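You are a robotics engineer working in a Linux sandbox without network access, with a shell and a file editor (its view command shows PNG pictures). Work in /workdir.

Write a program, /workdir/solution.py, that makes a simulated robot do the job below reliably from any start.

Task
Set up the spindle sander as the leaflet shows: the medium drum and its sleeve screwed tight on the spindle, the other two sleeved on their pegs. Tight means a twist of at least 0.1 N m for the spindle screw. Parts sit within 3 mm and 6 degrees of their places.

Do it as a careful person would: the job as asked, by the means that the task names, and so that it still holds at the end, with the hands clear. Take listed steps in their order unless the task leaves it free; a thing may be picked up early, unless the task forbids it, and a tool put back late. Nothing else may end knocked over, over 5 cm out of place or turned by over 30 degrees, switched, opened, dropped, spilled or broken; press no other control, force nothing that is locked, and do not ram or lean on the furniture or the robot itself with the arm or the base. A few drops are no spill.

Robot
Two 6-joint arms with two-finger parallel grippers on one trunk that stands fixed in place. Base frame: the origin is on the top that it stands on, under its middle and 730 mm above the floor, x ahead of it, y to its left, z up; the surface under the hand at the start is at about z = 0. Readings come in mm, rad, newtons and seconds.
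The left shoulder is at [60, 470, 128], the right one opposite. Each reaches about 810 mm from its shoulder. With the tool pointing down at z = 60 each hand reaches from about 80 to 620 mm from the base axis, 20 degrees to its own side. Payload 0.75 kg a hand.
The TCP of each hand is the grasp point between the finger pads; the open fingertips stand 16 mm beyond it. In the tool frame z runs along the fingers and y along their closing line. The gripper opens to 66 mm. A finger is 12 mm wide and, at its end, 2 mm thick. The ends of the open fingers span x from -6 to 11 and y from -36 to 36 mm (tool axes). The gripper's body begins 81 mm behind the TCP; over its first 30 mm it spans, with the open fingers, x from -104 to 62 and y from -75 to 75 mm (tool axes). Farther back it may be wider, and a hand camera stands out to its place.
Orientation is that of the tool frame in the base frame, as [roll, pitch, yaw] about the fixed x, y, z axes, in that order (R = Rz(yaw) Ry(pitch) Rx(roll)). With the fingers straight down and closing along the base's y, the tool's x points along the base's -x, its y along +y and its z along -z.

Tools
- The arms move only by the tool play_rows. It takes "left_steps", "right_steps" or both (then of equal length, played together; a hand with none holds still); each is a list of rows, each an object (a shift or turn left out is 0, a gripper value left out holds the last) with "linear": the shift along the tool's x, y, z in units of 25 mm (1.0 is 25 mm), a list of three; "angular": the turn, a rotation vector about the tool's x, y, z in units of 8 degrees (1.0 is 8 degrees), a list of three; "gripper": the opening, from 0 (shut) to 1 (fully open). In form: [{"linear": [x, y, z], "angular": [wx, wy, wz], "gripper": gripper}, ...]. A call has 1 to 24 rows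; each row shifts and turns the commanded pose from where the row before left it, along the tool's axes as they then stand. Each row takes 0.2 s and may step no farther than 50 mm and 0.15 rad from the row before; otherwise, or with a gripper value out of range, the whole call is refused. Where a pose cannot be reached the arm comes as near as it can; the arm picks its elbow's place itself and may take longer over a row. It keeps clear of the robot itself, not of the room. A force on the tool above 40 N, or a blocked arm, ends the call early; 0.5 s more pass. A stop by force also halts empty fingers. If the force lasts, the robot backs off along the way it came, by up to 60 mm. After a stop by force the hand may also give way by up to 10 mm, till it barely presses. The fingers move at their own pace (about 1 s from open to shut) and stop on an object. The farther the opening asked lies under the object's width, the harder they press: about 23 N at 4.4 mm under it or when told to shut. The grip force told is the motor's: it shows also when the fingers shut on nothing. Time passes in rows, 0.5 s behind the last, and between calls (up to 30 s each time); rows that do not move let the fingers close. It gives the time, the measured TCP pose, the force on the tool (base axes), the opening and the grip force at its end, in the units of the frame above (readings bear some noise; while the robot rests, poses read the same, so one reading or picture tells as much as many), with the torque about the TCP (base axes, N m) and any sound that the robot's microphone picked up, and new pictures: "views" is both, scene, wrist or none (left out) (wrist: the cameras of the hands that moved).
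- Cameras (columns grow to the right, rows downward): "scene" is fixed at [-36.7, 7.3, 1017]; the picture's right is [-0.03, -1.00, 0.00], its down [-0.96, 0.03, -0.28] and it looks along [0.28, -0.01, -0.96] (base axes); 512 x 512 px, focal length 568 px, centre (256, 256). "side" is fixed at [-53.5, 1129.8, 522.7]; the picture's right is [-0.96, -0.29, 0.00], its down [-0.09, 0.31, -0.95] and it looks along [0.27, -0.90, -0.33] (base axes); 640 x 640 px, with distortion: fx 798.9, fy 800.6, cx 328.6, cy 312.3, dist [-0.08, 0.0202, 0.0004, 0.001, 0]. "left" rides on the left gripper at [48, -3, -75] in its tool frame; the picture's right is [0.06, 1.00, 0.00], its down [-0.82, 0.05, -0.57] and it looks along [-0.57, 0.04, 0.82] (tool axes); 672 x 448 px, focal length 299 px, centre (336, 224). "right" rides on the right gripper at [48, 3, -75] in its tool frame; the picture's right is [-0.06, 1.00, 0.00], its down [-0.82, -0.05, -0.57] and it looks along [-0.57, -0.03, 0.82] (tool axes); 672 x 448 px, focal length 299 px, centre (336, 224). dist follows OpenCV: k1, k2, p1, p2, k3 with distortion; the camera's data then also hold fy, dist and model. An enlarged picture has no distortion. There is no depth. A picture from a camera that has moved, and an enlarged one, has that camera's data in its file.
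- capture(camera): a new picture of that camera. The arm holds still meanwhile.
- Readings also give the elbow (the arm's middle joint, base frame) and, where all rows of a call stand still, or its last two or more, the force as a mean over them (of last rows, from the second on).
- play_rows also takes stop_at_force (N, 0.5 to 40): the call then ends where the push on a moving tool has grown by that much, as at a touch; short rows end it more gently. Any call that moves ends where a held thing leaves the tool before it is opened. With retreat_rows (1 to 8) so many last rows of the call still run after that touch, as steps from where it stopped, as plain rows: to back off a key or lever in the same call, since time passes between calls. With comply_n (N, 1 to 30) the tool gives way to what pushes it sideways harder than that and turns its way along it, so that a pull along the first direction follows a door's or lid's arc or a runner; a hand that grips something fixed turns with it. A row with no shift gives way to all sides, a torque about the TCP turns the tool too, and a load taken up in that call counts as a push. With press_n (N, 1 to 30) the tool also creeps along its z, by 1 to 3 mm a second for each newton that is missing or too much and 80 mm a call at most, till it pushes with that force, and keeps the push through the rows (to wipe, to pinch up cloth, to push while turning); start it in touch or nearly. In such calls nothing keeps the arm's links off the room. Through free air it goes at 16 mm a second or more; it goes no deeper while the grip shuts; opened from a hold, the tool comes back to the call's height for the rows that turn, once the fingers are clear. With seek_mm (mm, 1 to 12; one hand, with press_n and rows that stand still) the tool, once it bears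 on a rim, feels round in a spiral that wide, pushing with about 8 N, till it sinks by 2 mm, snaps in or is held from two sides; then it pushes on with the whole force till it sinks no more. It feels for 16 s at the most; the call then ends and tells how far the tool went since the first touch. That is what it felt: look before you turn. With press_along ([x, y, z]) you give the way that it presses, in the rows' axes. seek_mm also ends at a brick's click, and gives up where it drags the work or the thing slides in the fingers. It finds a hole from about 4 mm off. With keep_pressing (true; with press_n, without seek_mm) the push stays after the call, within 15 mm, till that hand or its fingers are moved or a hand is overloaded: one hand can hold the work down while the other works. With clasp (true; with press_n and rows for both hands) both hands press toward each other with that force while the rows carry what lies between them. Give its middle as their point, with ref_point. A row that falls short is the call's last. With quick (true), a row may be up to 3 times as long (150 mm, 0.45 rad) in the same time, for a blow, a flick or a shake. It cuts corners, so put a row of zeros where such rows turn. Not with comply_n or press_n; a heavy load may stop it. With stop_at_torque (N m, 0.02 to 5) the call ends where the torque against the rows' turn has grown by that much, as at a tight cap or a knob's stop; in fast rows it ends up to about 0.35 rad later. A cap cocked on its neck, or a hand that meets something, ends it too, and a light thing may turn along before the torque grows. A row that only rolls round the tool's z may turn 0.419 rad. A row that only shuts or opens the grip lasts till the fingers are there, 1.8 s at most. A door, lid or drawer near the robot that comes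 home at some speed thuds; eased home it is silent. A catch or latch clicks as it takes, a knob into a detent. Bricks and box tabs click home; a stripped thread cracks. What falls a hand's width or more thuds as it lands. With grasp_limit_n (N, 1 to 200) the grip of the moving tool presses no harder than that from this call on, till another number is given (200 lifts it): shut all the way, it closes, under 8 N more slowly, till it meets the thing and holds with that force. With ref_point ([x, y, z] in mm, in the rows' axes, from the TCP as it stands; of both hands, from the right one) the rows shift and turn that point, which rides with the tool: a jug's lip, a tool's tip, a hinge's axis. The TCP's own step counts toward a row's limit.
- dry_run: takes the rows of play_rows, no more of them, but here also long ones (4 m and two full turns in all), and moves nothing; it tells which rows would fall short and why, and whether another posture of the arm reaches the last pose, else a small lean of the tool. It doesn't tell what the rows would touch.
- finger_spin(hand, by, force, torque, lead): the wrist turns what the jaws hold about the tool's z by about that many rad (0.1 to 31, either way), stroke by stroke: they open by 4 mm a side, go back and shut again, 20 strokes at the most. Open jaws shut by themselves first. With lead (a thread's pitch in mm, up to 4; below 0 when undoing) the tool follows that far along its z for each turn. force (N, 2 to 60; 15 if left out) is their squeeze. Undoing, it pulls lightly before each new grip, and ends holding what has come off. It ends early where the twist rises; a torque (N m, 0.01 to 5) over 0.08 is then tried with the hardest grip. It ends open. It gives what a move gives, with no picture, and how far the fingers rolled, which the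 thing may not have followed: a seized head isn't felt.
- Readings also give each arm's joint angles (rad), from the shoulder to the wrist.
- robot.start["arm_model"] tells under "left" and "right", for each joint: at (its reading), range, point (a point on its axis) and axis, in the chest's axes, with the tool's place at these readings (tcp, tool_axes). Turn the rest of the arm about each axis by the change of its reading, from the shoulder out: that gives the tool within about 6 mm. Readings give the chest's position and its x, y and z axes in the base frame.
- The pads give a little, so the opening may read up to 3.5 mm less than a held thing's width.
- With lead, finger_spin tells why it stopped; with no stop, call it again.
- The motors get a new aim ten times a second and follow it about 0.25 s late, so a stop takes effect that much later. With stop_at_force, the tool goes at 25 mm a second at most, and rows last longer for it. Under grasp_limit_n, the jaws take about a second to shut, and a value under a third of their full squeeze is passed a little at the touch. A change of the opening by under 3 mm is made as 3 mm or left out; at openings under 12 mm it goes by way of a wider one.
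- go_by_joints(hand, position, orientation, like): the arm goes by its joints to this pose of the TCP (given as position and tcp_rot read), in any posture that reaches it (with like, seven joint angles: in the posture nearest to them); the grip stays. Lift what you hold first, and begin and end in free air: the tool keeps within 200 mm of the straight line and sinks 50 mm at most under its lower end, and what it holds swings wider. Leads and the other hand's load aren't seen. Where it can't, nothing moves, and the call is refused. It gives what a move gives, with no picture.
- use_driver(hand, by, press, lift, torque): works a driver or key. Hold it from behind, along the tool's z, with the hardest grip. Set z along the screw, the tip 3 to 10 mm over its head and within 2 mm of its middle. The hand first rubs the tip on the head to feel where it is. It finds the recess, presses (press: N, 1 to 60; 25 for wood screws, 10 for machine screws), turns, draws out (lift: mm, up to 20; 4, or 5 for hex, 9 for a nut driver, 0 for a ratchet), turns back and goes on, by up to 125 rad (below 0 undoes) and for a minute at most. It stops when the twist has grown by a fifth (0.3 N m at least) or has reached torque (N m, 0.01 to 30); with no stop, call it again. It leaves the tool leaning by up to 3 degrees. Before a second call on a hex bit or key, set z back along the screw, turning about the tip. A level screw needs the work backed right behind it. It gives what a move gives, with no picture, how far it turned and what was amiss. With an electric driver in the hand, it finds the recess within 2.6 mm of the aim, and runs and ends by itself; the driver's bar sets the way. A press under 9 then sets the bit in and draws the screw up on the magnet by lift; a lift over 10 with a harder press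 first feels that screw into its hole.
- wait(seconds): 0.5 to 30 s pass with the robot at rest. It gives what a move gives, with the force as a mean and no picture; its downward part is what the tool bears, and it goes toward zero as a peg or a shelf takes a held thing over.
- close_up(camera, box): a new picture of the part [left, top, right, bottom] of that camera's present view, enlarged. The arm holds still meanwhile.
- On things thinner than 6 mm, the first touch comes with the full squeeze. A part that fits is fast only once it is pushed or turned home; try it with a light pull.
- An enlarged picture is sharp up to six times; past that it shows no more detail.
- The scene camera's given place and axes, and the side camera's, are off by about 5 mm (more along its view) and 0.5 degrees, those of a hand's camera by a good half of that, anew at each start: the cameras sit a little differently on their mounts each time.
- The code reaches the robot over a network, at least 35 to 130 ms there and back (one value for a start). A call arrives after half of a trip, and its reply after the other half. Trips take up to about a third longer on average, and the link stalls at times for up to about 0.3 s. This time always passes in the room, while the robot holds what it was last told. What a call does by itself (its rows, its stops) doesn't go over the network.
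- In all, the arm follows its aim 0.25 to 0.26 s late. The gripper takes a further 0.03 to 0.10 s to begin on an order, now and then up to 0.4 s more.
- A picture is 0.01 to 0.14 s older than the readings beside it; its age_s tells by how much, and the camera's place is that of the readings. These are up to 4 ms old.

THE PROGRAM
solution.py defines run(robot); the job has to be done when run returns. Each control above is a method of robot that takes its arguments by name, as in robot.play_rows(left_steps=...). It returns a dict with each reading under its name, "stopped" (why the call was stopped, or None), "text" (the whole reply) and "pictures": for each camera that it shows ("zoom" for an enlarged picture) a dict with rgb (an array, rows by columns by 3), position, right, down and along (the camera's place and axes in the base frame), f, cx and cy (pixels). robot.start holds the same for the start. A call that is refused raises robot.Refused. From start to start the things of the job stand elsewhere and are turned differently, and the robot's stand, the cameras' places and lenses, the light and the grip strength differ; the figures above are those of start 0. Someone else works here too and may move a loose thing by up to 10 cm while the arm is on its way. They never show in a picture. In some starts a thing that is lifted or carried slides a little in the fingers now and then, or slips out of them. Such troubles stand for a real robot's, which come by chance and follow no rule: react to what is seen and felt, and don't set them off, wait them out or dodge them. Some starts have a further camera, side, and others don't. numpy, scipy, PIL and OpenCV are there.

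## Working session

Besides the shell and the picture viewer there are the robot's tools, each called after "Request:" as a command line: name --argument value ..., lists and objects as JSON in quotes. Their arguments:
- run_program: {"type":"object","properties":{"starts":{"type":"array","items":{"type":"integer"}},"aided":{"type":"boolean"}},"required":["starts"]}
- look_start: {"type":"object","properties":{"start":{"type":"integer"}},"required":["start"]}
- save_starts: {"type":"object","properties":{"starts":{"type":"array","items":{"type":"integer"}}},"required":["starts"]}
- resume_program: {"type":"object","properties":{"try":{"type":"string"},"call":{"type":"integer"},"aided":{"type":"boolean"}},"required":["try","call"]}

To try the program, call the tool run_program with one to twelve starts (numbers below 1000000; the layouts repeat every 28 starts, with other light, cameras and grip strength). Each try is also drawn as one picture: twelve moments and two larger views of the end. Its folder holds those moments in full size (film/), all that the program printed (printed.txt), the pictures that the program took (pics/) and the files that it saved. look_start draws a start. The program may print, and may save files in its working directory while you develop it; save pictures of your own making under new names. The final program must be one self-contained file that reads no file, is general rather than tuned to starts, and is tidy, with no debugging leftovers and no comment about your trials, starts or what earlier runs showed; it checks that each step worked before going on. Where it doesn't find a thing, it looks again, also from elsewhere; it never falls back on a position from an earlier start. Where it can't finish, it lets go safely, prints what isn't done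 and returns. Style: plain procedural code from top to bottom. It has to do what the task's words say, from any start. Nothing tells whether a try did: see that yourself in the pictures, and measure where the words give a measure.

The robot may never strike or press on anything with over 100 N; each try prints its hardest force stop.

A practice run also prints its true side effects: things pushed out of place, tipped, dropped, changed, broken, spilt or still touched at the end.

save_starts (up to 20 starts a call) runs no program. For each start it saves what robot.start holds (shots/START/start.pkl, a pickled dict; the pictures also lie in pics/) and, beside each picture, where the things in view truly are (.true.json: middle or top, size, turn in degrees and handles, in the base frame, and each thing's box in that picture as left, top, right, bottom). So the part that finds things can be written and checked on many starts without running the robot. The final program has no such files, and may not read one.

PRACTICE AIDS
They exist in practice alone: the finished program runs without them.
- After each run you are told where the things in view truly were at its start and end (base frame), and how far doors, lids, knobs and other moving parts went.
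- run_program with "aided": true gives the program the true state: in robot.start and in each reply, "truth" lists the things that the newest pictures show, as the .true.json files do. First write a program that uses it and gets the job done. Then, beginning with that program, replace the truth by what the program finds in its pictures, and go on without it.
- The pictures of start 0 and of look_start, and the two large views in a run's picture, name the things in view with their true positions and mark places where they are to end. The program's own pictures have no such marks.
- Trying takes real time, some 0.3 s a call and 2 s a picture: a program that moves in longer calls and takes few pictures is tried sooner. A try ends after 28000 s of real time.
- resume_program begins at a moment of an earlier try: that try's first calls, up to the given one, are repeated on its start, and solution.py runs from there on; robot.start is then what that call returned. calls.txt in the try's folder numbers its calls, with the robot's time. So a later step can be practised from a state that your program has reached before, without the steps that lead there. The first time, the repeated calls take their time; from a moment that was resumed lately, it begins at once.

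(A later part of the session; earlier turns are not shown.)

```bash
cd /workdir && sed -n 520,1020p solution.py
```

```text
    maps = edge_maps(pic)
    at = np.round(pixels).astype(int)[None] + shifts[:, None] + 1
    columns, rows = np.clip(at[..., 0], 0, maps.shape[2] - 1), np.clip(at[..., 1], 0, maps.shape[1] - 1)
    return maps[ways_of(tangents)[None], rows, columns].mean(1)


def slide_outline(pic, poses, outline, reach, held=True):
    """Slides each candidate pose over the picture by up to reach pixels; returns the best match."""
    steps = np.arange(-(reach // 2) * 2, reach + 1, 2).astype(int)
    shifts = np.stack(np.meshgrid(steps, steps), -1).reshape(-1, 2)
    best, found = -1.0, poses[0]
    for pose in poses:
        edges = visible_edges(pic, pose, outline, held)
        if len(edges) < 12:
            continue
        support = edge_support(pic, *project_edges(pic, pose, edges), shifts)
        support *= 1 - 0.1 * (shifts ** 2).sum(1) / reach ** 2
        if support.max() > best:
            middle = carry(pose, edges[:, :3].mean(0))
            moved = middle + np.append(shifts[support.argmax()] * middle[2] / pic.f, 0)
            best, found = support.max(), shifted(pose, moved - middle)
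    return found


def variants(pose, centre, scales=(1,), turns=((0, 0, 0),)):
    """A pose moved along the line of sight to its centre and turned about that centre, in its own axes."""
    middle = carry(pose, centre)
    return [shifted(pose @ frame(turn(v), centre - turn(v) @ centre), (scale - 1) * middle)
            for scale in scales for v in turns]


def as_picture(raw):
    """A picture ready for matching, with its camera's pose as told."""
    u, _, v = np.linalg.svd(np.array([raw['right'], raw['down'], raw['along']], float).T)
    rgb = np.ascontiguousarray(raw['rgb'])
    free = np.zeros(rgb.shape[:2], bool)
    free[3:-3, 3:-3] = True
    gain = np.clip(110 / max(np.percentile(rgb, 70), 1), 1, 2.5)
    return Record(rgb=rgb, image=cv2.GaussianBlur(rgb.astype(np.float32), (0, 0), 0.7) * np.float32(gain),
                  f=raw['f'], centre=np.array([raw['cx'], raw['cy']]) - 0.5, view=frame(u @ v, raw['position']),
                  free=free, held=None, maps=None)


def mask_fingers(pic, mount, opening):
    mask = np.zeros(pic.free.shape, np.uint8)
    for side in (-1, 1):
        c = project(pic, carry(invert(mount), finger_corners(opening, side)))
        below = c[4] + 8 * (c[4] - c[3])
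        polygon = np.vstack([c, below, [side * 6000, below[1]], [side * 6000, c[0, 1]]])
        cv2.fillPoly(mask, [polygon.round().astype(np.int32)], 1)
    margin = 2 * int(2 + pic.f / 200) + 1
    pic.free &= cv2.dilate(mask, np.ones((margin, margin), np.uint8)) == 0


def nominal_mount(hand):
    s = SIDE[hand]
    u, _, v = np.linalg.svd(np.array([[0.0597 * s, 0.9982, 0], [-0.8167, 0.0488 * s, -0.575],
                                      [-0.574, 0.0343 * s, 0.818]]).T)
    return frame(u @ v, [47.5, -3.0 * s, -75.3])


# ---------------------------------------------------------------- moving an arm

def new_arm(robot, hand):
    """An arm's state. q and aim are joint angles as read and as commanded; offsets make q the true ones."""
    arm = Record(robot=robot, hand=hand, camera=as_picture(robot.start['pictures'][hand]), mount=nominal_mount(hand),
                 offsets=np.zeros(6), trim=np.zeros(6), held=None, grasp=None, adrift=False)
    take_readings(arm, robot.start)
    arm.aim = arm.q.copy()
    return arm


def take_readings(arm, reply):
    arm.q = np.delete(reply[arm.hand + '_joint angles'], 2)
    arm.width = reply[arm.hand + '_grip_width']
    arm.force = np.array(reply[arm.hand + '_wrist_force'])
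    arm.torque = np.array(reply[arm.hand + '_torque'])
    arm.stopped = reply.get('stopped')
    arm.heard = reply.get('text', '').partition('heard:')[2]


def tool_now(arm):
    return tool_of(arm.hand, arm.q + arm.offsets)


def tool_aimed(arm):
    """Where the tool would be if it had followed its last order."""
    return tool_of(arm.hand, arm.aim - arm.trim + arm.offsets)


def rows_between(a, b):
    """Rows that take the commanded pose from a to b within the limits of a row."""
    step = invert(a) @ b
    spin = turn_vector(step[:3, :3])
    count = int(max(np.linalg.norm(step[:3, 3]) / 49, np.linalg.norm(spin) / 0.148)) + 1
    return [{'linear': (turn(spin * i / count).T @ step[:3, 3] / count / 25).tolist(),
             'angular': (spin / count / DEG / 8).tolist()} for i in range(count)]


def follow(arm, path, opening=None, **options):
    """Moves through a list of true joint vectors. Returns whether the move ran to its end."""
    rows = []
    for q in path:
        aim = q - arm.offsets + arm.trim
        rows += rows_between(tool_of(arm.hand, arm.aim), tool_of(arm.hand, aim))
        arm.aim = aim
    if opening is not None:
        rows[0]['gripper'] = float(np.clip(opening / FULL_OPENING, 0, 1))
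    for first in range(0, len(rows), 24):
        take_readings(arm, arm.robot.play_rows(**{arm.hand + '_steps': rows[first:first + 24]}, **options))
        if arm.stopped:
            arm.aim, arm.adrift = arm.q.copy(), True
            return False
    return True


def eased(length, step):
    """Fractions of a way in steps of at most the given size, slower at both ends."""
    ramp = np.linspace(0, 1, int(1.35 * length / step) + 2)[1:]
    return ramp - 0.35 * np.sin(2 * np.pi * ramp) / (2 * np.pi)


def straight_path(hand, start, goal, step):
    spin, shift = turn_vector(start[:3, :3].T @ goal[:3, :3]), goal[:3, 3] - start[:3, 3]
    return [joints_of(hand, frame(start[:3, :3] @ turn(f * spin), start[:3, 3] + f * shift))
            for f in eased(max(np.linalg.norm(shift), 200 * np.linalg.norm(spin)), step)]


def joint_path(corners, step):
    """Eased steps through the corners of a way in joint space."""
    corners = np.array(corners)
    marks = np.r_[0, np.cumsum(np.linalg.norm(np.diff(corners, axis=0) * JOINT_SWEEP, axis=1) + 1e-6)]
    return np.transpose([np.interp(eased(marks[-1], step) * marks[-1], marks, joint) for joint in corners.T])


def go_straight(arm, goal, step=20, **options):
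    return follow(arm, straight_path(arm.hand, tool_aimed(arm), goal, step), **options)


def come_down(arm, goal, gain=0.7):
    """Reaches a pose in free air and learns how far the joints lag there. Returns whether it got there.

    Each joint arrives from beyond the play of its friction, and in the direction that it needs to go on
    downward. That makes the lag repeatable.
    """
    q, above = joints_of(arm.hand, goal), shifted(goal, 20 * UP)
    back = joints_of(arm.hand, above) - q
    back = np.where(np.abs(back) > 0.008, np.sign(back), np.sign(RUN_UP)) * np.clip(np.abs(back), np.abs(RUN_UP), 0.12)
    start = tool_aimed(arm)
    if np.linalg.norm(start[:3, 3] - goal[:3, 3]) > 36:
        path = straight_path(arm.hand, start, above, 18)
    else:
        path = [(arm.aim - arm.trim + arm.offsets + q + back) / 2]
    path += [q + share * back for share in (1, 1, 0.85, 0.55, 0.25, 0.07, 0)]
    if joint_room(q) < -0.06 or not follow(arm, path):
        return False
    if np.abs(arm.aim - arm.q).max() > 0.12:
        arm.aim, arm.adrift = arm.q.copy(), True
        return False
    arm.trim = np.clip(arm.trim + gain * (arm.aim - arm.trim - arm.q), -0.06, 0.06)
    return True


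def set_opening(arm, opening, **options):
    rows = [{'gripper': float(np.clip(opening / FULL_OPENING, 0, 1))}, {}]
    take_readings(arm, arm.robot.play_rows(**{arm.hand + '_steps': rows}, **options))


def settle(arm, aim):
    """Orders the arm by its joints to a pose close by in free air, so that its commanded pose is known again."""
    tool = tool_of(arm.hand, aim)
    angles = Rotation.from_matrix(tool[:3, :3]).as_euler('xyz')
    try:
        take_readings(arm, arm.robot.go_by_joints(hand=arm.hand, position=tool[:3, 3].tolist(),
                                                  orientation=angles.tolist(), like=np.insert(aim, 2, 0).tolist()))
    except arm.robot.Refused:
        aim = arm.q
    arm.aim, arm.adrift = aim.copy(), False


# ---------------------------------------------------------------- keeping clear

def box(pose, low, high):
    low, high = np.array(low, float), np.array(high, float)
    return pose @ frame(origin=(low + high) / 2), (high - low) / 2, False


def slab(pose, half, low, high):
    return box(pose, (*np.negative(half), low), (*half, high))


def cylinder(pose, radius, low, high):
    return pose @ frame(origin=(0, 0, (low + high) / 2)), np.array([radius, radius, (high - low) / 2]), True


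def seat_pose(sander, name, level=None):
    x, y, z = PARTS[name].seat
    return sander @ frame(origin=(x, y, z if level is None else level))


def sander_gap(board, sander):
    """How far the sander's foot is above the board where that bears it. It may hang tilted over the edge."""
    x, y, _ = carry(invert(board) @ sander, SANDER_WEIGHT)
    support = carry(board, [*np.clip([x, y], np.negative(BOARD_HALF), BOARD_HALF), 0])
    return SANDER_FOOT - carry(invert(sander), support)[2]


def stand_on(board):
    """The driver's pose in its block, with a patch facing the board's right end."""
    return board @ frame(about_z(-90 * DEG), np.add(TOOL_BLOCK, (BLOCK_TOP - SOCKET_DEPTH) * UP))


def middle_of(name, pose):
    return carry(pose, THINGS[name].h / 2 * UP)


def sander_solids(cell, foot=SANDER_FOOT):
    """The sander from the level foot upward, with the parts that are on it."""
    sander = cell.sander
    return [slab(sander, TABLE_HALF, foot, 0), box(sander, (0, -PLATE_HALF, foot), (PLATE_END, PLATE_HALF, PLATE_TOP)),
            cylinder(sander, SPINDLE_RADIUS, 0, SPINDLE_TOP),
            *(cylinder(sander @ frame(origin=(*peg, 0)), SPINDLE_RADIUS, PLATE_TOP, PEG_TOP)
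              for peg in (LARGE_PEG, SMALL_PEG)),
            *(cylinder(seat_pose(sander, name), PARTS[name].r, 0, PARTS[name].h) for name in cell.fitted)]


def fixed_solids(cell):
    """What else stands on the bench. A leaflet that was not seen is taken to stand all along the board."""
    leaflet, half = cell.leaflet, LEAFLET_HALF
    if leaflet is None:
        leaflet, half = cell.board @ frame(origin=(LEAFLET_FOOT, 0, -BOARD_TOP)), BOARD_HALF[1]
    driver = [] if cell.driver is None else [slab(cell.driver, DRIVER_HALF, NOSE_LOW, DRIVER.h + 2),
                                             cylinder(cell.driver, 2 * SHAFT_RADIUS, 0, NOSE_LOW)]
    return [slab(cell.stand, BLOCK_HALF[::-1], SOCKET_DEPTH - BLOCK_TOP, SOCKET_DEPTH), *driver,
            box(leaflet @ frame(about_y(LEAFLET_LEAN)), (0, -half, 0), (60, half, LEAFLET_HEIGHT)),
            cylinder(np.eye(4), POLE_RADIUS, 0, POLE_TOP), cylinder(np.eye(4), POLE_RADIUS + 20, 0, FOOT_TOP),
            *(cylinder(frame(origin=SHOULDER[hand] * [1, 1, 0]), radius, 0, top) for hand in HANDS
              for radius, top in ((FOOT_RADIUS, FOOT_TOP), (TURRET_RADIUS, TURRET_TOP)))]


def solids_of(cell, arm=None, but=None):
    """Everything that an arm has to keep clear of, as boxes and cylinders, apart from the named part."""
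    middle = frame(origin=cell.board[:3, 3])
    found = [slab(np.eye(4), (1500, 1500), -50, 0), slab(cell.board, BOARD_HALF, -50, 0),
             *sander_solids(cell, SANDER_FOOT - 50), *fixed_solids(cell),
             box(middle, (-900, -1500, -50), (900, RIGHT_WALL, 1500)),
             box(middle, (BACK_WALL, -900, -50), (900, 900, 1500))]
    found += [cylinder(cell.board @ frame(origin=(x, y, 0)), STAND_RADIUS, 0, top) for x, y, top in STANDS.values()]
    found += [cylinder(pose, PARTS[name].r + 3, 0, PARTS[name].h) for name, pose in cell.parts.items() if name != but]
    found += [cylinder(tool_now(other), 120, -350, 20) for other in cell.arms if arm and other is not arm]
    return Record(back=np.array([invert(pose) for pose, _, _ in found]), half=np.array([s[1] for s in found]),
                  round=np.array([s[2] for s in found]), shunned=cell.shunned)


def distances(solids, points):
    """The distance of each point from each solid, below zero inside it."""
    local = np.abs(np.asarray(points) @ solids.back[:, :3, :3].transpose(0, 2, 1) + solids.back[:, None, :3, 3])
    local[solids.round, :, 0] = np.linalg.norm(local[solids.round, :, :2], axis=2)
    local[solids.round, :, 1] = 0
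    beyond = local - solids.half[:, None]
    return np.linalg.norm(np.maximum(beyond, 0), axis=2) + np.minimum(beyond.max(2), 0)


def hand_shape(opening, held=None, grasp=None):
    """Points of the hand and of what it holds, in tool axes, each with the room that it needs."""
    points = [(x, side * (opening / 2 + y), FINGER_TIP[2] - back, min(back / 6, 6))
              for back, low, high, inner, outer in FINGER_SECTIONS
              for side in (-1, 1) for x in (low, high) for y in (inner, outer)]
    for low, high, counts in HAND_BLOCKS:
        grid = np.meshgrid(*[np.linspace(*span) for span in zip(low, high, counts)], [8])
        points += list(np.stack(grid, -1).reshape(-1, 4))
    if held:
        part = THINGS[held]
        levels = np.linspace(0, part.h, 5 if held == 'driver' else 3)
        rims = np.vstack([circle_edges([0, 0, z], part.r, 10)[:, :3] for z in levels])
        points += list(np.c_[carry(grasp, rims), np.zeros(len(rims))])
    return np.array(points)


def room_to(solids, hand, q, shape):
    """The room left between each solid and each point of an arm that stands at these true joint angles."""
    tool = tool_of(hand, q)
    links = np.linspace(carry(tool, [0, 0, -HAND_LENGTH]), elbow_of(hand, q), 6)
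    return distances(solids, np.vstack([carry(tool, shape[:, :3]), links])) - np.r_[shape[:, 3], [LINK_RADIUS] * 6]


def clearance(solids, hand, q, shape):
    return room_to(solids, hand, q, shape).min()


def detours(hand, q):
    """Joint angles above a pose: its own, with the tool lifted, and with the arm swung up about its shoulder."""
    lifted = [joints_of(hand, shifted(tool_of(hand, q), height * UP)) for height in (50, 110, 180)]
    swung = [q + [0, -angle, 0, 0, angle * np.cos(q[3]), 0] for angle in (0.11, 0.22, 0.33, 0.44)]
    others = np.clip(lifted + swung, np.minimum(q, JOINT_LOW), np.maximum(q, JOINT_HIGH))
    return [q] + [p for p in others if np.abs(p - q).max() < 1 and wrist_reach(p) > 110]


def least_spare(solids, hand, path, shape, ends, limit):
    """By how much a path keeps clear beyond what its ends allow. The count stops once it is under the limit."""
    least = np.inf
    for q in path:
        needed = min(25, *(room - 2 + 0.1 * np.linalg.norm((q - end) * JOINT_SWEEP) for end, room in ends))
        least = min(least, clearance(solids, hand, q, shape) - needed)
        if least < limit:
            break
    return least


def free_way(solids, hand, first, last, shape):
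    """The corners of the shortest way between two joint poses that keeps well clear, or else of the clearest."""
    ends = [(q, clearance(solids, hand, q, shape)) for q in (first, last)]
    ways = [np.array([first, a, (a + b) / 2 + [aside, 0, 0, 0, 0, 0], b, last])
            for a in detours(hand, first) for b in detours(hand, last) for aside in (0, -0.3, 0.3)]
    best, chosen = -np.inf, None
    for way in sorted(ways, key=lambda way: np.linalg.norm(np.diff(way, axis=0) * JOINT_SWEEP, axis=1).sum()):
        spare = least_spare(solids, hand, joint_path(way, 25), shape, ends, best)
        if spare > best:
            best, chosen = spare, way
        if spare >= 0:
            break
    return chosen


def travel(cell, arm, goal, opening=None):
    """Takes the tool through free air to a pose. Returns whether it got there."""
    if arm.adrift:
        settle(arm, arm.q)
    shape = hand_shape(max(arm.width, opening or 0), arm.held, arm.grasp)
    way = free_way(solids_of(cell, arm, arm.held), arm.hand, arm.aim - arm.trim + arm.offsets,
                   joints_of(arm.hand, goal), shape)
    if not follow(arm, joint_path(way, 25 if arm.held else 38), opening):
        return False
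    if np.abs(arm.aim - arm.q).max() > 0.09:
        settle(arm, arm.aim)
    return True


def park(cell, arm):
    goal = frame(pointing_down(0), SHOULDER[arm.hand] + PARKED)
    if np.linalg.norm(tool_now(arm)[:3, 3] - goal[:3, 3]) > 30:
        travel(cell, arm, goal, None if arm.held else FULL_OPENING)


# ---------------------------------------------------------------- looking through a hand's camera

def snap(arm, around=None, radius=0):
    """A picture from the hand's camera with the fingers masked, enlarged to a ball if one is given."""
    view = tool_now(arm) @ arm.mount
    size = np.array(arm.camera.free.shape[::-1])
    half = middle = size / 2
    if radius:
        around = carry(invert(view), around)
        half = half * np.clip(radius * arm.camera.f / around[2] / half[1], 1 / 5.5, 1)
        middle = np.clip(project(arm.camera, around), half, size - half)
    corners = np.r_[middle - half, middle + half].round().astype(int).tolist()
    pic = as_picture(arm.robot.close_up(camera=arm.hand, box=corners)['pictures']['zoom'])
    pic.view, pic.bare = view, pic.free.copy()
    mask_fingers(pic, arm.mount, arm.width)
    return pic


def find_sander(cell, pic, expected, reach):
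    """The sander's pose as a picture shows it, searched within reach pixels of the expected one, or None.

    If the outline fits poorly there, it is searched more widely and turned as well.
    """
    def outline(eye):
        return sander_edges(eye, cell.fitted, pic.held[0] if pic.held else '')

    guess, share = invert(pic.view) @ expected, 0
    if reach < 40:
        start = slide_outline(pic, [guess], outline, reach) if reach else guess
        pose, share, count = fit_outline(pic, start, outline, [5, 5, 5, 0.005, 0.005, 0.005])
    if share < 0.8:
        turns = [(0, 0, a * DEG) for a in (-7, -3.5, 0, 3.5, 7)]
        for scale in (1, 0.93, 1.07):
            start = slide_outline(pic, variants(guess, np.zeros(3), [scale], turns), outline, max(reach, 44))
            start = fit_outline(pic, start, outline, [20, 20, 20, 0.08, 0.08, 0.08], (12, 10, 8, 6))[0]
            other = fit_outline(pic, start, outline, [5, 5, 5, 0.02, 0.02, 0.02])
            if share == 0 or other[1] > share + 0.06:
                pose, share, count = other
    return pic.view @ pose if share > 0.58 and count > 30 else None


def fit_mount(arm, pic):
    """How far the camera sits off its nominal mount, in six numbers, from the fingers' outline, or None."""
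    bare = Record(**{**vars(pic), 'free': pic.bare, 'maps': None})
    edges, tip = finger_edges(arm.width), frame(origin=FINGER_TIP)
    edges[:, :3] -= FINGER_TIP
    guesses = variants(invert(nominal_mount(arm.hand)) @ tip, np.zeros(3), np.linspace(0.88, 1.12, 9))
    pose, share, _ = max((fit_outline(bare, slide_outline(bare, [guess], lambda eye: edges, 30), lambda eye: edges,
                                      [4, 4, 4, 0.008, 0.008, 0.008]) for guess in guesses), key=lambda found: found[1])
    step = invert(nominal_mount(arm.hand)) @ tip @ invert(pose)
    return np.r_[step[:3, 3], turn_vector(step[:3, :3])] if share > 0.75 else None


def camera_over(arm, place, heading, slant, height):
    """The tool's pose at which its camera looks at a place from that height, slanting toward the heading."""
    axes = pointing_down(heading, slant - 35 * DEG)
    eye = place + height * np.array([-np.cos(heading) * np.tan(slant), -np.sin(heading) * np.tan(slant), 1])
    return frame(axes, eye - axes @ arm.mount[:3, 3])


def calibration_poses(cell, arm, count):
    """Tool poses that show the sander from well apart."""
    solids, shape, choices = solids_of(cell, arm), hand_shape(FULL_OPENING), []
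    middle = carry(cell.sander, [30, 0, 0])
    for heading in heading_from(arm.hand, middle) + np.arange(-120, 121, 20) * DEG:
        for slant in np.array([12, 25, 38, 50, 58]) * DEG:
            q = joints_of(arm.hand, camera_over(arm, middle, heading, slant, 235))
            if joint_room(q) > 0.05 and clearance(solids, arm.hand, q, shape) > 40:
                choices.append((slant, q))
    steep = max(40 * DEG, min(slant for slant, _ in choices) + 10 * DEG)
    choices = [q for slant, q in choices if slant < steep]
    chosen = [min(choices, key=lambda q: abs(q[5]) + abs(q[3]))]
    while len(chosen) < count:
        chosen.append(max(choices, key=lambda q: min(np.linalg.norm((q - c) * [2, 2, 2, 2, 2, 1]) for c in chosen)))
    return [tool_of(arm.hand, q) for q in chosen[:1] + sorted(chosen[1:], key=lambda q: q[5])]


def solve_calibration(cell, views, mounts, start):
    """The joint offsets, camera mounts and sander pose that best explain the views taken so far."""
    doubt = np.r_[OFFSET_DOUBT, MOUNT_DOUBT, OFFSET_DOUBT, MOUNT_DOUBT, SANDER_DOUBT]

    def apply(x):
        for arm, part in zip(cell.arms, (x * doubt)[:18].reshape(2, 9)):
            arm.offsets = part[:6]
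            arm.mount = frame(turn(part[6:]), FINGER_TIP - turn(part[6:]) @ FINGER_TIP) @ mounts[arm.hand]
        cell.sander = start @ nudge((x * doubt)[18:])

    def residuals(x):
        apply(x)
        errors = [invert(cell.sander) @ tool_of(arm.hand, q + arm.offsets) @ arm.mount @ seen for arm, q, seen in views]
        gap = sander_gap(cell.board, shifted(cell.sander, (start - cell.sander)[:3, 3] * [1, 1, 0]))
        misses = [np.r_[error[:3, 3] / 0.8, turn_vector(error[:3, :3]) / 0.005] for error in errors]
        return np.concatenate([x, [gap / 1.5], *misses])

    found = least_squares(residuals, np.zeros(24), loss='soft_l1', f_scale=2, ftol=1e-4)
    apply(found.x)


def calibrate(cell):
    """Looks at the sander with each hand. Returns whether both saw it often enough."""
    views, mounts, start = [], {arm.hand: arm.mount for arm in cell.arms}, cell.sander
    for arm in cell.arms[::-1]:
        steps, seen = [], 0
        for goal in calibration_poses(cell, arm, 5):
            travel(cell, arm, goal, FULL_OPENING)
            pic = snap(arm)
            steps += [step for step in [fit_mount(arm, pic)] if step is not None]
            sander = find_sander(cell, pic, cell.sander, 90 if seen < 2 else 44)
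            if steps:
                mounts[arm.hand] = nominal_mount(arm.hand) @ nudge(np.median(steps, axis=0))
            if sander is not None:
                seen += 1
                views.append((arm, arm.q, invert(pic.view) @ sander))
                solve_calibration(cell, views, mounts, start)
        park(cell, arm)
        if seen < 2:
            return False
    shift = (cell.sander - start)[:3, 3] * [1, 1, 0]
    cell.scene_shift, cell.board = cell.scene_shift + shift, shifted(cell.board, shift)
    cell.stand = cell.driver = stand_on(cell.board)
    cell.leaflet = None if cell.leaflet is None else shifted(cell.leaflet, shift)
    cell.parts = {name: shifted(pose, shift) for name, pose in cell.parts.items()}
    return True


def fit_part(pic, name, guess, doubt, reach, width=None, lowest=-1):
    """A part's pose in the camera's frame and the share of its outline that fits, searched within reach mm.

    With a width, the part is the one in the fingers, which squeeze a soft part out of round. Only the outline
    above the level lowest counts.
    """
    part, loose = PARTS[name], width is None
    pivot = UP * (part.h / 2 if loose else part.grip)
    oval = np.array([1, 1 if loose or part.h < 30 else min(1, (width + PAD_GIVE) / 2 / part.r), 1])

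    def outline(eye):
        edges = part_edges(name, eye / oval + pivot)
        return edges[edges[:, 2] > lowest] * np.tile(oval, 2) - np.r_[pivot, 0, 0, 0]

    pose = guess @ frame(origin=pivot)
    depth = max(pose[2, 3], 40)
    turns = [np.zeros(3)] + [np.eye(3)[axis] * share * doubt[3 + axis] for axis in (0, 1)
                             for share in (-1, -0.5, 0.5, 1) if doubt[3 + axis] > 0.05]
    scales = 1 + np.linspace(-1, 1, 3) * min(reach, doubt[2], 6) / depth
    pose = slide_outline(pic, variants(pose, np.zeros(3), scales, turns), outline,
                         int(np.clip(reach * pic.f / depth, 4, 70)), loose)
    first = np.clip(1.5 * pic.f / depth, 4, 10)
    pose, share, _ = fit_outline(pic, pose, outline, doubt, (first, 0.7 * first, 0.5 * first, 2, 2), loose)
    for step in (0.03, 0.015):
        for start in variants(pose, np.zeros(3), 1 + np.array([-step, step]) * min(1, doubt[2] / 4)):
            other, other_share, _ = fit_outline(pic, slide_outline(pic, [start], outline, 6, loose), outline, doubt,
                                                (3, 2, 2), loose)
            if other_share > share + 0.02:
                pose, share = other, other_share
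    return pose @ frame(origin=-pivot), share
```

```bash
cd /workdir && sed -n 1020,1500p solution.py
```

```text
def match_part(pic, name, expected, reach):
    """A loose part's pose near the expected one and the share of its outline that fits there."""
    part, middle, slant, back = PARTS[name], middle_of(name, expected), abs(expected[2, 2]), invert(pic.view)
    tilts = [0.01, 0.01] if slant > UPRIGHT else [0.12, 0.1 if slant > 0.3 else 0.02]
    tries = [fit_part(pic, name, back @ expected, [*[reach / 2 + 2] * 3, *tilts, 0.001], reach)]
    if name == 'screw' and slant < 0.3:
        guesses = variants(expected, part.h / 2 * UP, turns=[(a * DEG, 0, 0) for a in range(-15, 16, 5)])
        start = slide_body(from_above(pic, middle, reach + 22, 0.5), name, guesses, 2 * reach)[0]
        tries.append(fit_part(pic, name, back @ start, [3, 3, 3, 0.05, 0.02, 0.001], 2))
    if slant > 0.3 and tries[0][1] < 0.72:
        size = 0.12 if part.h > 30 else 0.4
        leans = [(0, 0, 0)] + [about_z(heading) @ [size, 0, 0] for heading in HEADINGS[::3]]
        pose, share = max((fit_part(pic, name, start, [3, 3, 3, 0.4 * size, 0.4 * size, 0.001], 5)
                           for start in variants(tries[0][0], part.h * UP, turns=leans)), key=lambda fit: fit[1])
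        tries += [(pose, share)] * int(share > tries[0][1] + 0.12)
    fits = [(pic.view @ pose, share) for pose, share in tries]
    return max(fits, key=lambda fit: fit[1] - 0.015 * abs(middle_of(name, fit[0])[2] - middle[2]))


def find_part(arm, name, expected, reach, least=0.55):
    """A loose part's pose from a close look at where it is expected, or None."""
    pic = snap(arm, middle_of(name, expected), np.hypot(PARTS[name].r, PARTS[name].h / 2) + reach + 6)
    pose, share = match_part(pic, name, expected, reach)
    return pose if share > least else None


def shows_colour(pic, name, top):
    """Whether a fair share of a part's top face, given by its pose in the camera's frame, has the part's colour."""
    part = PARTS[name]
    usual, spread = np.float32(COLOURS[part.colour])
    pixels = project(pic, carry(top, circle_edges([0, 0, 0], (part.r + part.bore) / 2, 40)[:, :3]))
    tint = np.log(sample(pic.image, pixels[None])[0] + 3) @ TINT + COLOURS['steel'][0]
    off_colour = np.linalg.norm(((tint - usual) / (spread + 0.1))[:, 1:], axis=1)
    return part.colour in ('steel', 'black') or np.mean(off_colour < 2) > 0.2


def top_outline(name):
    """A part's upper outline about the middle of its top, less what its post hides."""
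    part = PARTS[name]
    post = {'washer': SPINDLE_RADIUS, 'throat ring': PARTS['medium sleeve'].r}.get(name)

    def outline(eye):
        edges = part_edges(name, eye + part.h * UP)
        edges = edges[edges[:, 2] > (SHANK_LENGTH if name == 'screw' else part.h) - 4]
        if post:
            edges = edges[~behind_cylinder(edges[:, :3], eye + part.h * UP, post + 1, 0, SPINDLE_TOP - HOLE_FLOOR)]
        return edges - np.r_[part.h * UP, 0, 0, 0]

    return outline


def match_on_post(pic, name, seat):
    """The pose on its post at which a part best fits a picture, or None. Its seat is favoured."""
    part, outline, back = PARTS[name], top_outline(name), invert(pic.view)
    tries, height = [], 0
    while height < part.entry - part.seat[2] + 8:
        top = back @ seat @ frame(origin=(part.h + height) * UP)
        depth = max(top[2, 3], 60)
        top = slide_outline(pic, [top], outline, int((2 + 0.05 * height) * pic.f / depth) + 2)
        top, share, _ = fit_outline(pic, top, outline, [1, 1, 2, 0.02, 0.02, 0.001], (4, 3, 2))
        raised = abs((invert(back @ seat) @ top)[2, 3] - part.h) > SEATED
        tries.append((share - 0.1 * raised, share, top))
        height += depth / 40
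    _, share, top = max(tries, key=lambda fit: fit[0])
    clear = share > (0.45 if name == 'washer' else 0.55) and shows_colour(pic, name, top)
    return pic.view @ top @ frame(origin=-part.h * UP) if clear else None


def find_on_post(cell, arm, name):
    """A part's pose on its spindle or peg as the hand's camera shows it from above, and its height over its seat."""
    sander = find_sander(cell, snap(arm), cell.sander, 24)
    if sander is None:
        return None, np.inf
    seat = seat_pose(sander, name)
    pose = match_on_post(snap(arm, carry(seat, (PARTS[name].h + 5) * UP), PARTS[name].r + 18), name, seat)
    return pose, np.inf if pose is None else (invert(seat) @ pose)[2, 3]


def measure_grasp(arm):
    """Measures from a close look how the held part sits in the fingers. Returns whether it was seen there."""
    name, part = arm.held, PARTS[arm.held]
    guess, cocked = invert(arm.mount) @ arm.grasp, 0.18 if name == 'screw' else 0.01
    pic = snap(arm, carry(tool_now(arm) @ arm.grasp, 0.6 * part.h * UP), np.hypot(part.r, part.h / 2) + 8)
    pose, share = fit_part(pic, name, guess, [1.5, 0.4, 1.5, cocked, 0.015, 0.001], 3, arm.width)
    if share < 0.8:
        swivels = range(-60, 61, 20) if name == 'screw' and share < 0.7 else [0]
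        starts = variants(guess, part.grip * UP, turns=[(0, angle * DEG, 0) for angle in swivels])
        starts += [guess @ frame(origin=slide * UP) for slide in (-7, -4, -2, 2, 4) if part.h > 30]
        other = max((fit_part(pic, name, start, [5, 0.4, 5, cocked + 0.02, 0.2, 0.001], 14, arm.width)
                     for start in starts), key=lambda found: found[1])
        if other[1] > share + 0.1:
            pose, share = other
    if share > 0.45:
        arm.grasp = arm.mount @ pose
    return share > 0.45


def grasp_unchanged(arm, pic):
    """Whether a picture shows the held part where it was measured."""
    known = invert(arm.mount) @ arm.grasp
    pose, share = fit_part(pic, arm.held, known, [1, 0.4, 1, 0.01, 0.03, 0.001], 3, arm.width)
    ends = [[0, 0, 0], [0, 0, PARTS[arm.held].h]]
    moved = np.abs(project(pic, carry(pose, ends)) - project(pic, carry(known, ends))).max()
    return share > 0.45 and moved < 1.8


def top_unmoved(arm, pic):
    """Whether a picture shows the held sleeve's top where it was measured. Its drum hides its lower end."""
    known = invert(arm.mount) @ arm.grasp
    pose, share = fit_part(pic, arm.held, known, [1.5, 0.4, 1.5, 0.005, 0.005, 0.001], 3, arm.width, 20)
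    return share > 0.5 and np.linalg.norm((pose - known)[:3, 3]) < 1.8


# ---------------------------------------------------------------- mapping the bench with the scene camera

def bench_picture(robot, whole):
    """The work area in one sharp picture, joined from enlarged tiles of the scene camera's view."""
    side, back = len(whole.free), invert(whole.view)
    area = project(whole, carry(back, corners_of(slab(frame(origin=BENCH_MIDDLE), WORK_HALF, 0, 90))))
    low, high = np.clip(area.min(0), 0, side), np.clip(area.max(0), 0, side)
    counts = np.ceil((high - low) / (TILE * whole.f / carry(back, BENCH_MIDDLE)[2]) - 0.2).astype(int)
    step = int(min(np.ceil(((high - low) / counts).max()), side // counts.max()))
    origin = np.clip(np.round((low + high - step * counts) / 2), 0, side - step * counts).astype(int)
    hull, tiles = cv2.convexHull(area.astype(np.float32)), {}
    for column, row in np.ndindex(*counts):
        corner = origin + step * np.array([column, row])
        if cv2.pointPolygonTest(hull, (corner + step / 2).tolist(), True) > -0.4 * step:
            reply = robot.close_up(camera='scene', box=np.r_[corner, corner + step].tolist())
            tiles[column, row] = reply['pictures']['zoom']
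    (column, row), first = next(iter(tiles.items()))
    size = len(first['rgb'])
    rgb, taken = np.zeros((counts[1] * size, counts[0] * size, 3), np.uint8), np.zeros(counts[::-1], bool)
    for (i, j), tile in tiles.items():
        rgb[j * size:(j + 1) * size, i * size:(i + 1) * size], taken[j, i] = tile['rgb'], True
    pic = as_picture(dict(first, rgb=rgb, cx=first['cx'] + column * size, cy=first['cy'] + row * size))
    pic.free &= cv2.erode(np.kron(taken, np.ones((size, size), np.uint8)), np.ones((9, 9), np.uint8)) > 0
    return pic


def from_above(pic, middle, half, grain):
    """A picture as taken from the same place looking straight down: half mm round a point, grain mm a pixel."""
    eye, axes = pic.view[:3, 3], np.array([[0, -1, 0], [-1, 0, 0], [0, 0, -1.0]])
    size = (2 * np.broadcast_to(half, 2)[::-1] / grain).astype(int)
    f, centre = (eye[2] - middle[2]) / grain, (size - 1) / 2 - ((middle - eye) @ axes)[:2] / grain
    rays = np.dstack([(np.stack(np.meshgrid(*map(np.arange, size)), -1) - centre) / f, np.ones(size[::-1])])
    pixels = np.clip(project(pic, rays @ axes.T @ pic.view[:3, :3]), -9, 9999).astype(np.float32)
    coarser = grain * pic.f / np.linalg.norm(middle - eye)
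    image = sample(cv2.GaussianBlur(pic.image, (0, 0), 0.45 * coarser) if coarser > 1.6 else pic.image, pixels)
    free = cv2.remap(pic.free.view(np.uint8), pixels, None, cv2.INTER_NEAREST)
    free = cv2.erode(free, np.ones((5, 5)), borderValue=0) > 0
    return Record(image=image, f=f, centre=centre, view=frame(axes, eye), free=free, held=None, maps=None)


def silhouette(pic, points):
    """Which pixels the hull of these points covers."""
    mask = np.zeros(pic.free.shape, np.uint8)
    pixels = np.clip(project(pic, carry(invert(pic.view), points)), -9999, 9999)
    return cv2.fillConvexPoly(mask, cv2.convexHull(pixels.round().astype(np.int32)), 1) > 0


def within(pic, points):
    """A picture in which only what lies in front of the hull of these points counts."""
    return Record(**{**vars(pic), 'free': pic.free & silhouette(pic, points), 'maps': None})


def corners_of(solid, margin=0):
    """Points whose hull is a box or cylinder, grown by a margin."""
    pose, half, is_round = solid
    plan = circle_edges([0, 0, 0], 1, 20)[:, :2] if is_round else [(-1, -1), (-1, 1), (1, -1), (1, 1)]
    return carry(pose, np.array([(x, y, z) for x, y in plan for z in (-1, 1)]) * (half + margin))


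def tints(pic, grain):
    """Brightness, redness and yellowness of each pixel against its surroundings, as logarithms."""
    logs = np.log(pic.image + 3) @ TINT
    weight = pic.free.astype(np.float32)
    for _ in range(2):
        around = [cv2.blur(cv2.blur(layer, (int(90 / grain),) * 2), (int(90 / grain),) * 2)
                  for layer in (logs * weight[..., None], weight)]
        found = logs - around[0] / (around[1][..., None] + 1e-4)
        weight = pic.free / (1 + np.square(found / np.float32([0.3, 0.1, 0.1])).sum(2) ** 2)
    return found


def peaks(pic, strength, spread, count):
    """Directions from the camera to the clearest blobs of a map that are some pixels wide."""
    smooth = cv2.GaussianBlur(strength * pic.free, (0, 0), spread)
    smooth -= cv2.blur(smooth, (2 * int(3 * spread) + 1,) * 2)
    tops = (smooth == cv2.dilate(smooth, np.ones((2 * int(spread) + 3,) * 2))) & (smooth > 0.1 * smooth.max())
    pixels = np.argwhere(tops)[np.argsort(-smooth[tops])[:count], ::-1]
    return np.c_[(pixels - pic.centre) / pic.f, np.ones(len(pixels))] @ pic.view[:3, :3].T


def at_level(pic, ray, level):
    return pic.view[:3, 3] + ray * (level - pic.view[2, 3]) / ray[2]


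def match(pic, guesses, outline, reach, doubt):
    """The pose in the base frame that fits best, starting from the guesses, and its share of the outline."""
    pose = slide_outline(pic, [invert(pic.view) @ guess for guess in guesses], outline, reach)
    pose, share, _ = fit_outline(pic, pose, outline, doubt)
    return pic.view @ pose, share


def spot_sander(cell, pic):
    """The sander's pose, searched all over a picture, or None."""
    def outline(eye):
        return sander_edges(eye, cell.fitted)

    top, square = from_above(pic, BENCH_MIDDLE + SANDER_LEVEL * UP, WORK_HALF, 4), rectangle_edges(0, [82.5, 82.5], 8)
    found = [(None, 0.55)]
    for x, y in np.ndindex(2, 5):
        guesses = [invert(top.view) @ frame(about_z(a * DEG), (230 + 200 * x, 200 * y - 400, SANDER_LEVEL))
                   for a in range(0, 90, 5)]
        place = (top.view @ slide_outline(top, guesses, lambda eye: square, 28))[:3, 3]
        guesses = [frame(about_z(a * DEG), place) for a in range(0, 360, 4)]
        found.append(match(from_above(pic, place, 230, 1.6), guesses, outline, 8, [9, 9, 12, 0.04, 0.04, 0.05]))
    pose = max(found, key=lambda choice: choice[1])[0]
    if pose is None:
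        return None
    pose = match(from_above(pic, pose[:3, 3], 230, 0.7), [pose], outline, 2, [4, 4, 10, 0.04, 0.04, 0.02])[0]
    return frame(pose[:3, :3], at_level(pic, pose[:3, 3] - pic.view[:3, 3], SANDER_LEVEL))


def spot_board(cell, pic):
    """The poses of the board and of the leaflet behind it. The leaflet's is None if it does not show."""
    top = from_above(pic, BENCH_MIDDLE + BOARD_TOP * UP, np.add(WORK_HALF, 60), 2)
    mask_solids(top, sander_solids(cell))
    guesses = [frame(about_z(a * DEG), BENCH_MIDDLE + BOARD_TOP * UP) for a in np.arange(-12, 12.1, 0.75)]
    board, share = match(top, guesses, board_edges, 80, [9, 9, 9, 0.006, 0.006, 0.02])
    if share < 0.45:
        return None, None
    middle = at_level(pic, board[:3, 3] - pic.view[:3, 3], BOARD_TOP)
    board = frame(about_z(np.arctan2(board[1, 0], board[0, 0])), middle)
    guesses = [board @ frame(about_z(a * DEG), (LEAFLET_FOOT, y, -BOARD_TOP))
               for a in range(-10, 11) for y in range(-240, 241, 40)]
    leaflet, share = match(top, guesses, leaflet_edges, 16, [9, 9, 4, 0.006, 0.02, 0.02])
    return board, leaflet if share > 0.5 else None


def mask_solids(pic, solids, margin=3):
    for solid in solids:
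        corners = corners_of(solid, margin)
        pic.free &= ~silhouette(pic, np.minimum(corners, [np.inf, np.inf, min(pic.view[2, 3] - 20, 280)]))


def floor_under(cell, name, place):
    """The level of what a part would rest on at a place, and the headings in which the board's edge falls off there."""
    local = carry(invert(cell.board), place)[:2]
    if name in STANDS and name != 'screw' and np.linalg.norm(local - STANDS[name][:2]) < 20:
        return BOARD_TOP + STANDS[name][2], []
    outward = [cell.board[:2, axis] * np.sign(local[axis])
               for axis in np.flatnonzero(np.abs(np.abs(local) - BOARD_HALF) < PARTS[name].r)]
    return BOARD_TOP * (np.abs(local) < BOARD_HALF).all(), [np.arctan2(y, x) for x, y in outward]


def set_on(name, axes, place, floor):
    """A part's pose with these axes and its middle over a place, touching the floor."""
    pose = frame(axes, place - axes[:, 2] * THINGS[name].h / 2)
    return shifted(pose, (floor - foot_level(name, pose)) * UP)


def resting(name, place, floor, heading=0.0, tilt=0.0):
    """The same with its axis tilted toward a heading."""
    return set_on(name, about_z(heading) @ about_y(tilt), place, floor)


def stances(pic, name, ray, floor, slopes=()):
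    """The ways in which a part could rest on a line of sight, in groups of like ones, each with how usual it is.

    slopes are the headings toward which it may lean off the board's edge. From steeply above, a standing screw
    looks the same either way up.
    """
    if name == 'screw':
        groups = [(1, [(floor, h, SCREW_TILT) for h in HEADINGS]), (0.7, [(floor, 0, 0)]),
                  (0.7 if angle_between(ray, -UP) > 20 * DEG else 0.35, [(floor, 0, np.pi)])]
    elif PARTS[name].h > 30:
        groups = [(1, [(floor, 0, 0)]), (1, [(floor, h * DEG, np.pi / 2) for h in range(0, 180, 10)]),
                  (0.7, [(floor, h, tilt * DEG) for h in HEADINGS[::3] for tilt in (6, 13)])]
    else:
        groups = [(1, [(floor, 0, 0)]), *((1, [(0, h, tilt * DEG) for tilt in (20, 30, 40, 50)]) for h in slopes),
                  (0.7, [(floor, h, tilt * DEG) for h in HEADINGS[::2] for tilt in (12, 25, 40, 60)])]
    groups = [(usual, [resting(name, np.zeros(3), *stance) for stance in group]) for usual, group in groups]
    return [(usual, [shifted(pose, at_level(pic, ray, middle_of(name, pose)[2]) * [1, 1, 0]) for pose in group])
            for usual, group in groups]


def likeness_of(colour, tint):
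    usual, spread = np.float32(COLOURS[colour])
    return np.exp(-0.5 * np.square((tint - usual) / spread).sum(2))


def body_of(pic, name, pose, margin=0):
    """Which pixels a part covers when it is grown by a margin."""
    part = PARTS[name]
    screw = [(SHANK_RADIUS, 0, SHANK_LENGTH), (part.r, SHANK_LENGTH, part.h)]
    return np.any([silhouette(pic, corners_of(cylinder(pose, *piece), margin))
                   for piece in (screw if name == 'screw' else [(part.r, 0, part.h)])], 0)


def colour_fit(pic, likeness, name, pose):
    """How much of its colour there is on a part's outline, and how much just outside it."""
    part = PARTS[name]
    inner, whole, outer = (body_of(pic, name, pose, margin) for margin in (0, 1.5, 6))
    inner &= ~np.all([silhouette(pic, corners_of(cylinder(pose, part.bore, z, z))) for z in (0, part.h)], 0)
    return [likeness[area & pic.free].sum() / (area.sum() + 1) for area in (inner, outer & ~whole)]


def slide_body(pic, name, guesses, reach):
    """Slides each guess over a view from above by up to reach pixels.

    Returns the pose at which colour best tells the part's body from its surroundings, and how well from 0 to 1.
    """
    logs, (first, second) = np.log(pic.image + 3), np.triu_indices(4)
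    logs = np.dstack([np.ones_like(logs[..., 0]), logs - logs.mean((0, 1))])
    layers = np.moveaxis(logs[..., first] * logs[..., second] * pic.free[..., None], 2, 0).copy()
    best = guesses[0], 0.0
    for pose in guesses:
        body, around = (np.float32(body_of(pic, name, pose, margin)[reach:-reach, reach:-reach]) for margin in (0, 5))
        inside, sums = (np.dstack([cv2.matchTemplate(layer, area, cv2.TM_CCORR) for layer in group]).astype(float)
                        for area, group in ((body, layers[:4]), (around, layers)))
        moments = np.zeros((*inside.shape, 4))
        moments[..., first, second] = moments[..., second, first] = sums
        weights = np.linalg.solve(moments + np.diag([1, *[COLOUR_NOISE ** 2 * around.sum()] * 3]), inside[..., None])
        explained = (inside * weights[..., 0]).sum(2) - inside[..., 0] ** 2 / (sums[..., 0] + 1)
        share = explained / (body.sum() * (1 - body.sum() / around.sum()) + 1) * sums[..., 0] / around.sum()
        if share.max() > best[1]:
            shift = np.subtract(np.unravel_index(share.argmax(), share.shape), reach)[::-1]
            grain = (pic.view[2, 3] - middle_of(name, pose)[2]) / pic.f
            best = shifted(pose, pic.view[:3, :2] @ shift * grain), share.max()
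    return best


def match_stances(pic, name, groups, hiding, by_body):
    """For each group of stances how well it fits and the best pose, told by the part's body or by its outline.

    The hiding solids are left out of the picture.
    """
    part, middle, found = PARTS[name], middle_of(name, groups[0][1][0]), []
    size = (30, 0.8 if by_body else 0.35) if name == 'screw' else (part.h / 2 + part.r + 40, 0.6)
    near = from_above(pic, middle, *size)
    mask_solids(near, hiding)
    for usual, guesses in groups:
        if by_body:
            pose, share = slide_body(near, name, guesses, 12)
            found.append((usual * (share - 0.2) / 0.6, pose))
            continue
        doubt = UPRIGHT_DOUBT if len(guesses) == 1 else LYING_DOUBT if usual == 1 else LEANING_DOUBT
        pose, share = match(near, guesses, lambda eye: part_edges(name, eye), 36 if part.h > 30 else 24, doubt)
        body = body_of(near, name, pose)
        found.append((usual * share * min(1.5 * (body & near.free).sum() / (body.sum() + 1), 1), pose))
    return found


def upright_guesses(cell, top, name):
    """Poses in which a part may stand on the board, told by the circles of its top in a view from above."""
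    part = PARTS[name]
    scale = top.f / max(top.view[2, 3] - BOARD_TOP - part.h, 50)
    edges = np.vstack([circle_edges([0, 0, 0], radius * scale, int(12 + 3 * radius)) for radius in (part.r, part.bore)])
    half = int(part.r * scale) + 2
    kernels = np.zeros((8, 2 * half + 1, 2 * half + 1), np.float32)
    np.add.at(kernels, (ways_of(edges[:, 3:]), *(np.round(edges[:, 1::-1]).astype(int) + half).T), 1)
    support = sum(cv2.filter2D(layer, -1, kernel) for layer, kernel in zip(edge_maps(top), kernels))
    rays = peaks(top, support[1:-1, 1:-1], 1.5, 3)
    floors = [floor_under(cell, name, at_level(top, ray, BOARD_TOP + part.h))[0] for ray in rays]
    return [resting(name, at_level(top, ray, floor + part.h), floor) for ray, floor in zip(rays, floors)]


def spot_on_bench(cell, pic, names):
    """Poses in which the named parts may lie on the bench or the board, as (score, name, pose)."""
    top = from_above(pic, BENCH_MIDDLE + 30 * UP, np.add(WORK_HALF, 90), 1.2)
    hiding = sander_solids(cell) + fixed_solids(cell)
    hiding.append(cylinder(cell.board @ frame(origin=(*STANDS['screw'][:2], 0)), STAND_RADIUS, 0, STANDS['screw'][2]))
    mask_solids(top, hiding)
    bench = frame(origin=BENCH_MIDDLE + cell.board[:3, 3] * [0, 1, 0])
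    top = within(top, corners_of(slab(bench, BENCH_HALF, 0, 0)))
    tint, found = tints(top, 1.2), []
    for name in names:
        likeness = likeness_of(PARTS[name].colour, tint)
        for ray in peaks(top, likeness, 0.6 * PARTS[name].r + 1, 26 if name == 'screw' else 6):
            place = at_level(top, ray, BOARD_TOP + (30 if PARTS[name].h > 30 else 5))
            groups = stances(top, name, ray, *floor_under(cell, name, place))
            for share, pose in match_stances(pic, name, groups, hiding, name == 'screw'):
                inner, outer = colour_fit(top, likeness, name, pose)
                found.append((share * max(inner - outer, 0) ** 0.5, name, pose))
        for guess in [] if name == 'screw' else upright_guesses(cell, top, name):
            share, pose = match_stances(pic, name, [(1, [guess])], hiding, False)[0]
            found.append((share - 0.45, name, pose))
    return found


def spot_on_sander(cell, pic, name):
    """Poses in which a part may have fallen onto the sander's table, plate or posts, as (score, name, pose)."""
    part, pic = PARTS[name], Record(**{**vars(pic), 'view': invert(cell.sander) @ pic.view})
    table, plate, *posts = sander_solids(Record(sander=np.eye(4), fitted=cell.fitted))
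    top = from_above(pic, np.array([45.0, 0, 0]), (190, 130), 0.8)
    table_top = corners_of(slab(np.eye(4), np.subtract(TABLE_HALF, 2.5), 0, 0))
    bare, around = within(top, table_top), within(top, np.vstack([corners_of(table, 10), corners_of(plate, 10)]))
    mask_solids(bare, [*posts, cylinder(np.eye(4), HOLE_RADIUS, 0, 0)])
    mask_solids(around, [*posts, table] if part.colour == 'steel' else posts)
    if not bare.free.any():
        return []
    logs = np.log(top.image + 3) @ TINT
    tint = logs - np.median(logs[bare.free], axis=0) + np.float32(COLOURS['steel'][0])
    tint[..., 0] = np.clip(tint[..., 0] + 0.4, -1, 0.4)
    likeness, found = likeness_of(part.colour, tint), []
    places = [(ray, 0, posts) if (np.abs(at_level(top, ray, 4)[:2]) < np.add(TABLE_HALF, 3)).all() else
              (ray, PLATE_TOP, [*posts, table]) for ray in peaks(around, likeness, part.r, 6)]
    places += [(np.r_[part.seat[:2], part.entry - drop + part.h / 2] - pic.view[:3, 3], part.entry - drop, [])
               for drop in (0, 10, 20) if drop < part.r]
    for ray, floor, hiding in places:
        for share, pose in match_stances(pic, name, stances(top, name, ray, floor), hiding, name == 'screw'):
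            inner, outer = colour_fit(top, likeness, name, pose)
            found.append((share * max(inner * (inner - outer), 0) ** 0.5, pose))
    for ray in peaks(bare, edge_maps(bare).max(0)[1:-1, 1:-1], part.r, 5):
        matches = match_stances(within(pic, table_top), name, stances(top, name, ray, 0), posts, False)
        found += [(share - 0.2, pose) for share, pose in matches]
    return [(score, name, cell.sander @ pose) for score, pose in found]


def covers(pic, name, pose, point):
    """Whether a point lies within a part, just beyond its ends or behind it."""
    point, eye = carry(invert(pose), [point, pic.view[:3, 3]])
    return behind_cylinder(point[None], eye, PARTS[name].r, -10, PARTS[name].h + 10)[0]


def spot_parts(cell, pic, names, least=0.18, sought=None):
    """The poses of those of the named parts that a picture shows with at least that score.

    The sought part is looked for on top of the sander as well.
    """
    choices = spot_on_bench(cell, pic, names) + (spot_on_sander(cell, pic, sought) if sought else [])
    choices = [(score * 0.6 ** sum(np.linalg.norm(middle_of(name, pose) - place) < 20 for place in cell.misses[name]),
                name, pose) for score, name, pose in choices]
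    found = {}
    for score, name, pose in sorted(choices, key=lambda choice: -choice[0]):
        taken = any(covers(pic, other, known, middle_of(name, pose)) for other, known in found.items())
        if score > least and name not in found and not taken:
            found[name] = pose
    return found


def handle_colour(pic, likeness, driver):
    """How much of its colour a picture shows where the driver's handle would be."""
    area = within(pic, corners_of(slab(driver, (DRIVER.r,) * 2, HANDLE_LOW, DRIVER.h))).free
    return likeness[area].sum() / (area.sum() + 1)


def handle_place(cell, pic, ray):
    """Where on a line of sight the driver's handle is if it lies flat on the sander, the board or the bench."""
    for base, half, level in ((cell.sander, TABLE_HALF, SANDER_LEVEL), (cell.board, BOARD_HALF, BOARD_TOP)):
        place = at_level(pic, ray, level + DRIVER.r)
        if (np.abs(carry(invert(base), place)[:2]) < half).all():
            return place
    return at_level(pic, ray, DRIVER.r)


def spot_driver(cell, pic):
    """The pose in which the driver stands in its block or lies on the bench or the sander, or None."""
    top, middle = from_above(pic, BENCH_MIDDLE + 30 * UP, np.add(WORK_HALF, 90), 1.2), DRIVER.grip * UP
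    likeness, found = likeness_of('blue', tints(top, 1.2)), [(cell.stand, 1.0)]
    for ray in peaks(top, likeness, 16, 4):
        place = handle_place(cell, top, ray)
        near = from_above(pic, place, 240, 1.0)
        for dip in (-10, 0, 10):
            guesses = [frame(about_z(heading * DEG) @ about_y((dip - 90) * DEG), place) for heading in range(0, 360, 4)]
            pose, share = match(near, guesses, handle_outline(0, False), 30, [3, 9, 9, 0.05, 0.1, 0.02])
            found.append((pose @ frame(origin=-middle), share))
    scores = [share * handle_colour(top, likeness, pose) for pose, share in found]
    return found[np.argmax(scores)][0] if max(scores) > 0.08 else None


def loose_names(cell):
    return [name for name in PARTS if name not in cell.fitted and all(arm.held != name for arm in cell.arms)]


def survey(cell, sought=None):
    """Parks the arms and maps the bench anew. Returns whether the sander and the board are known."""
    for arm in cell.arms:
        park(cell, arm)
```

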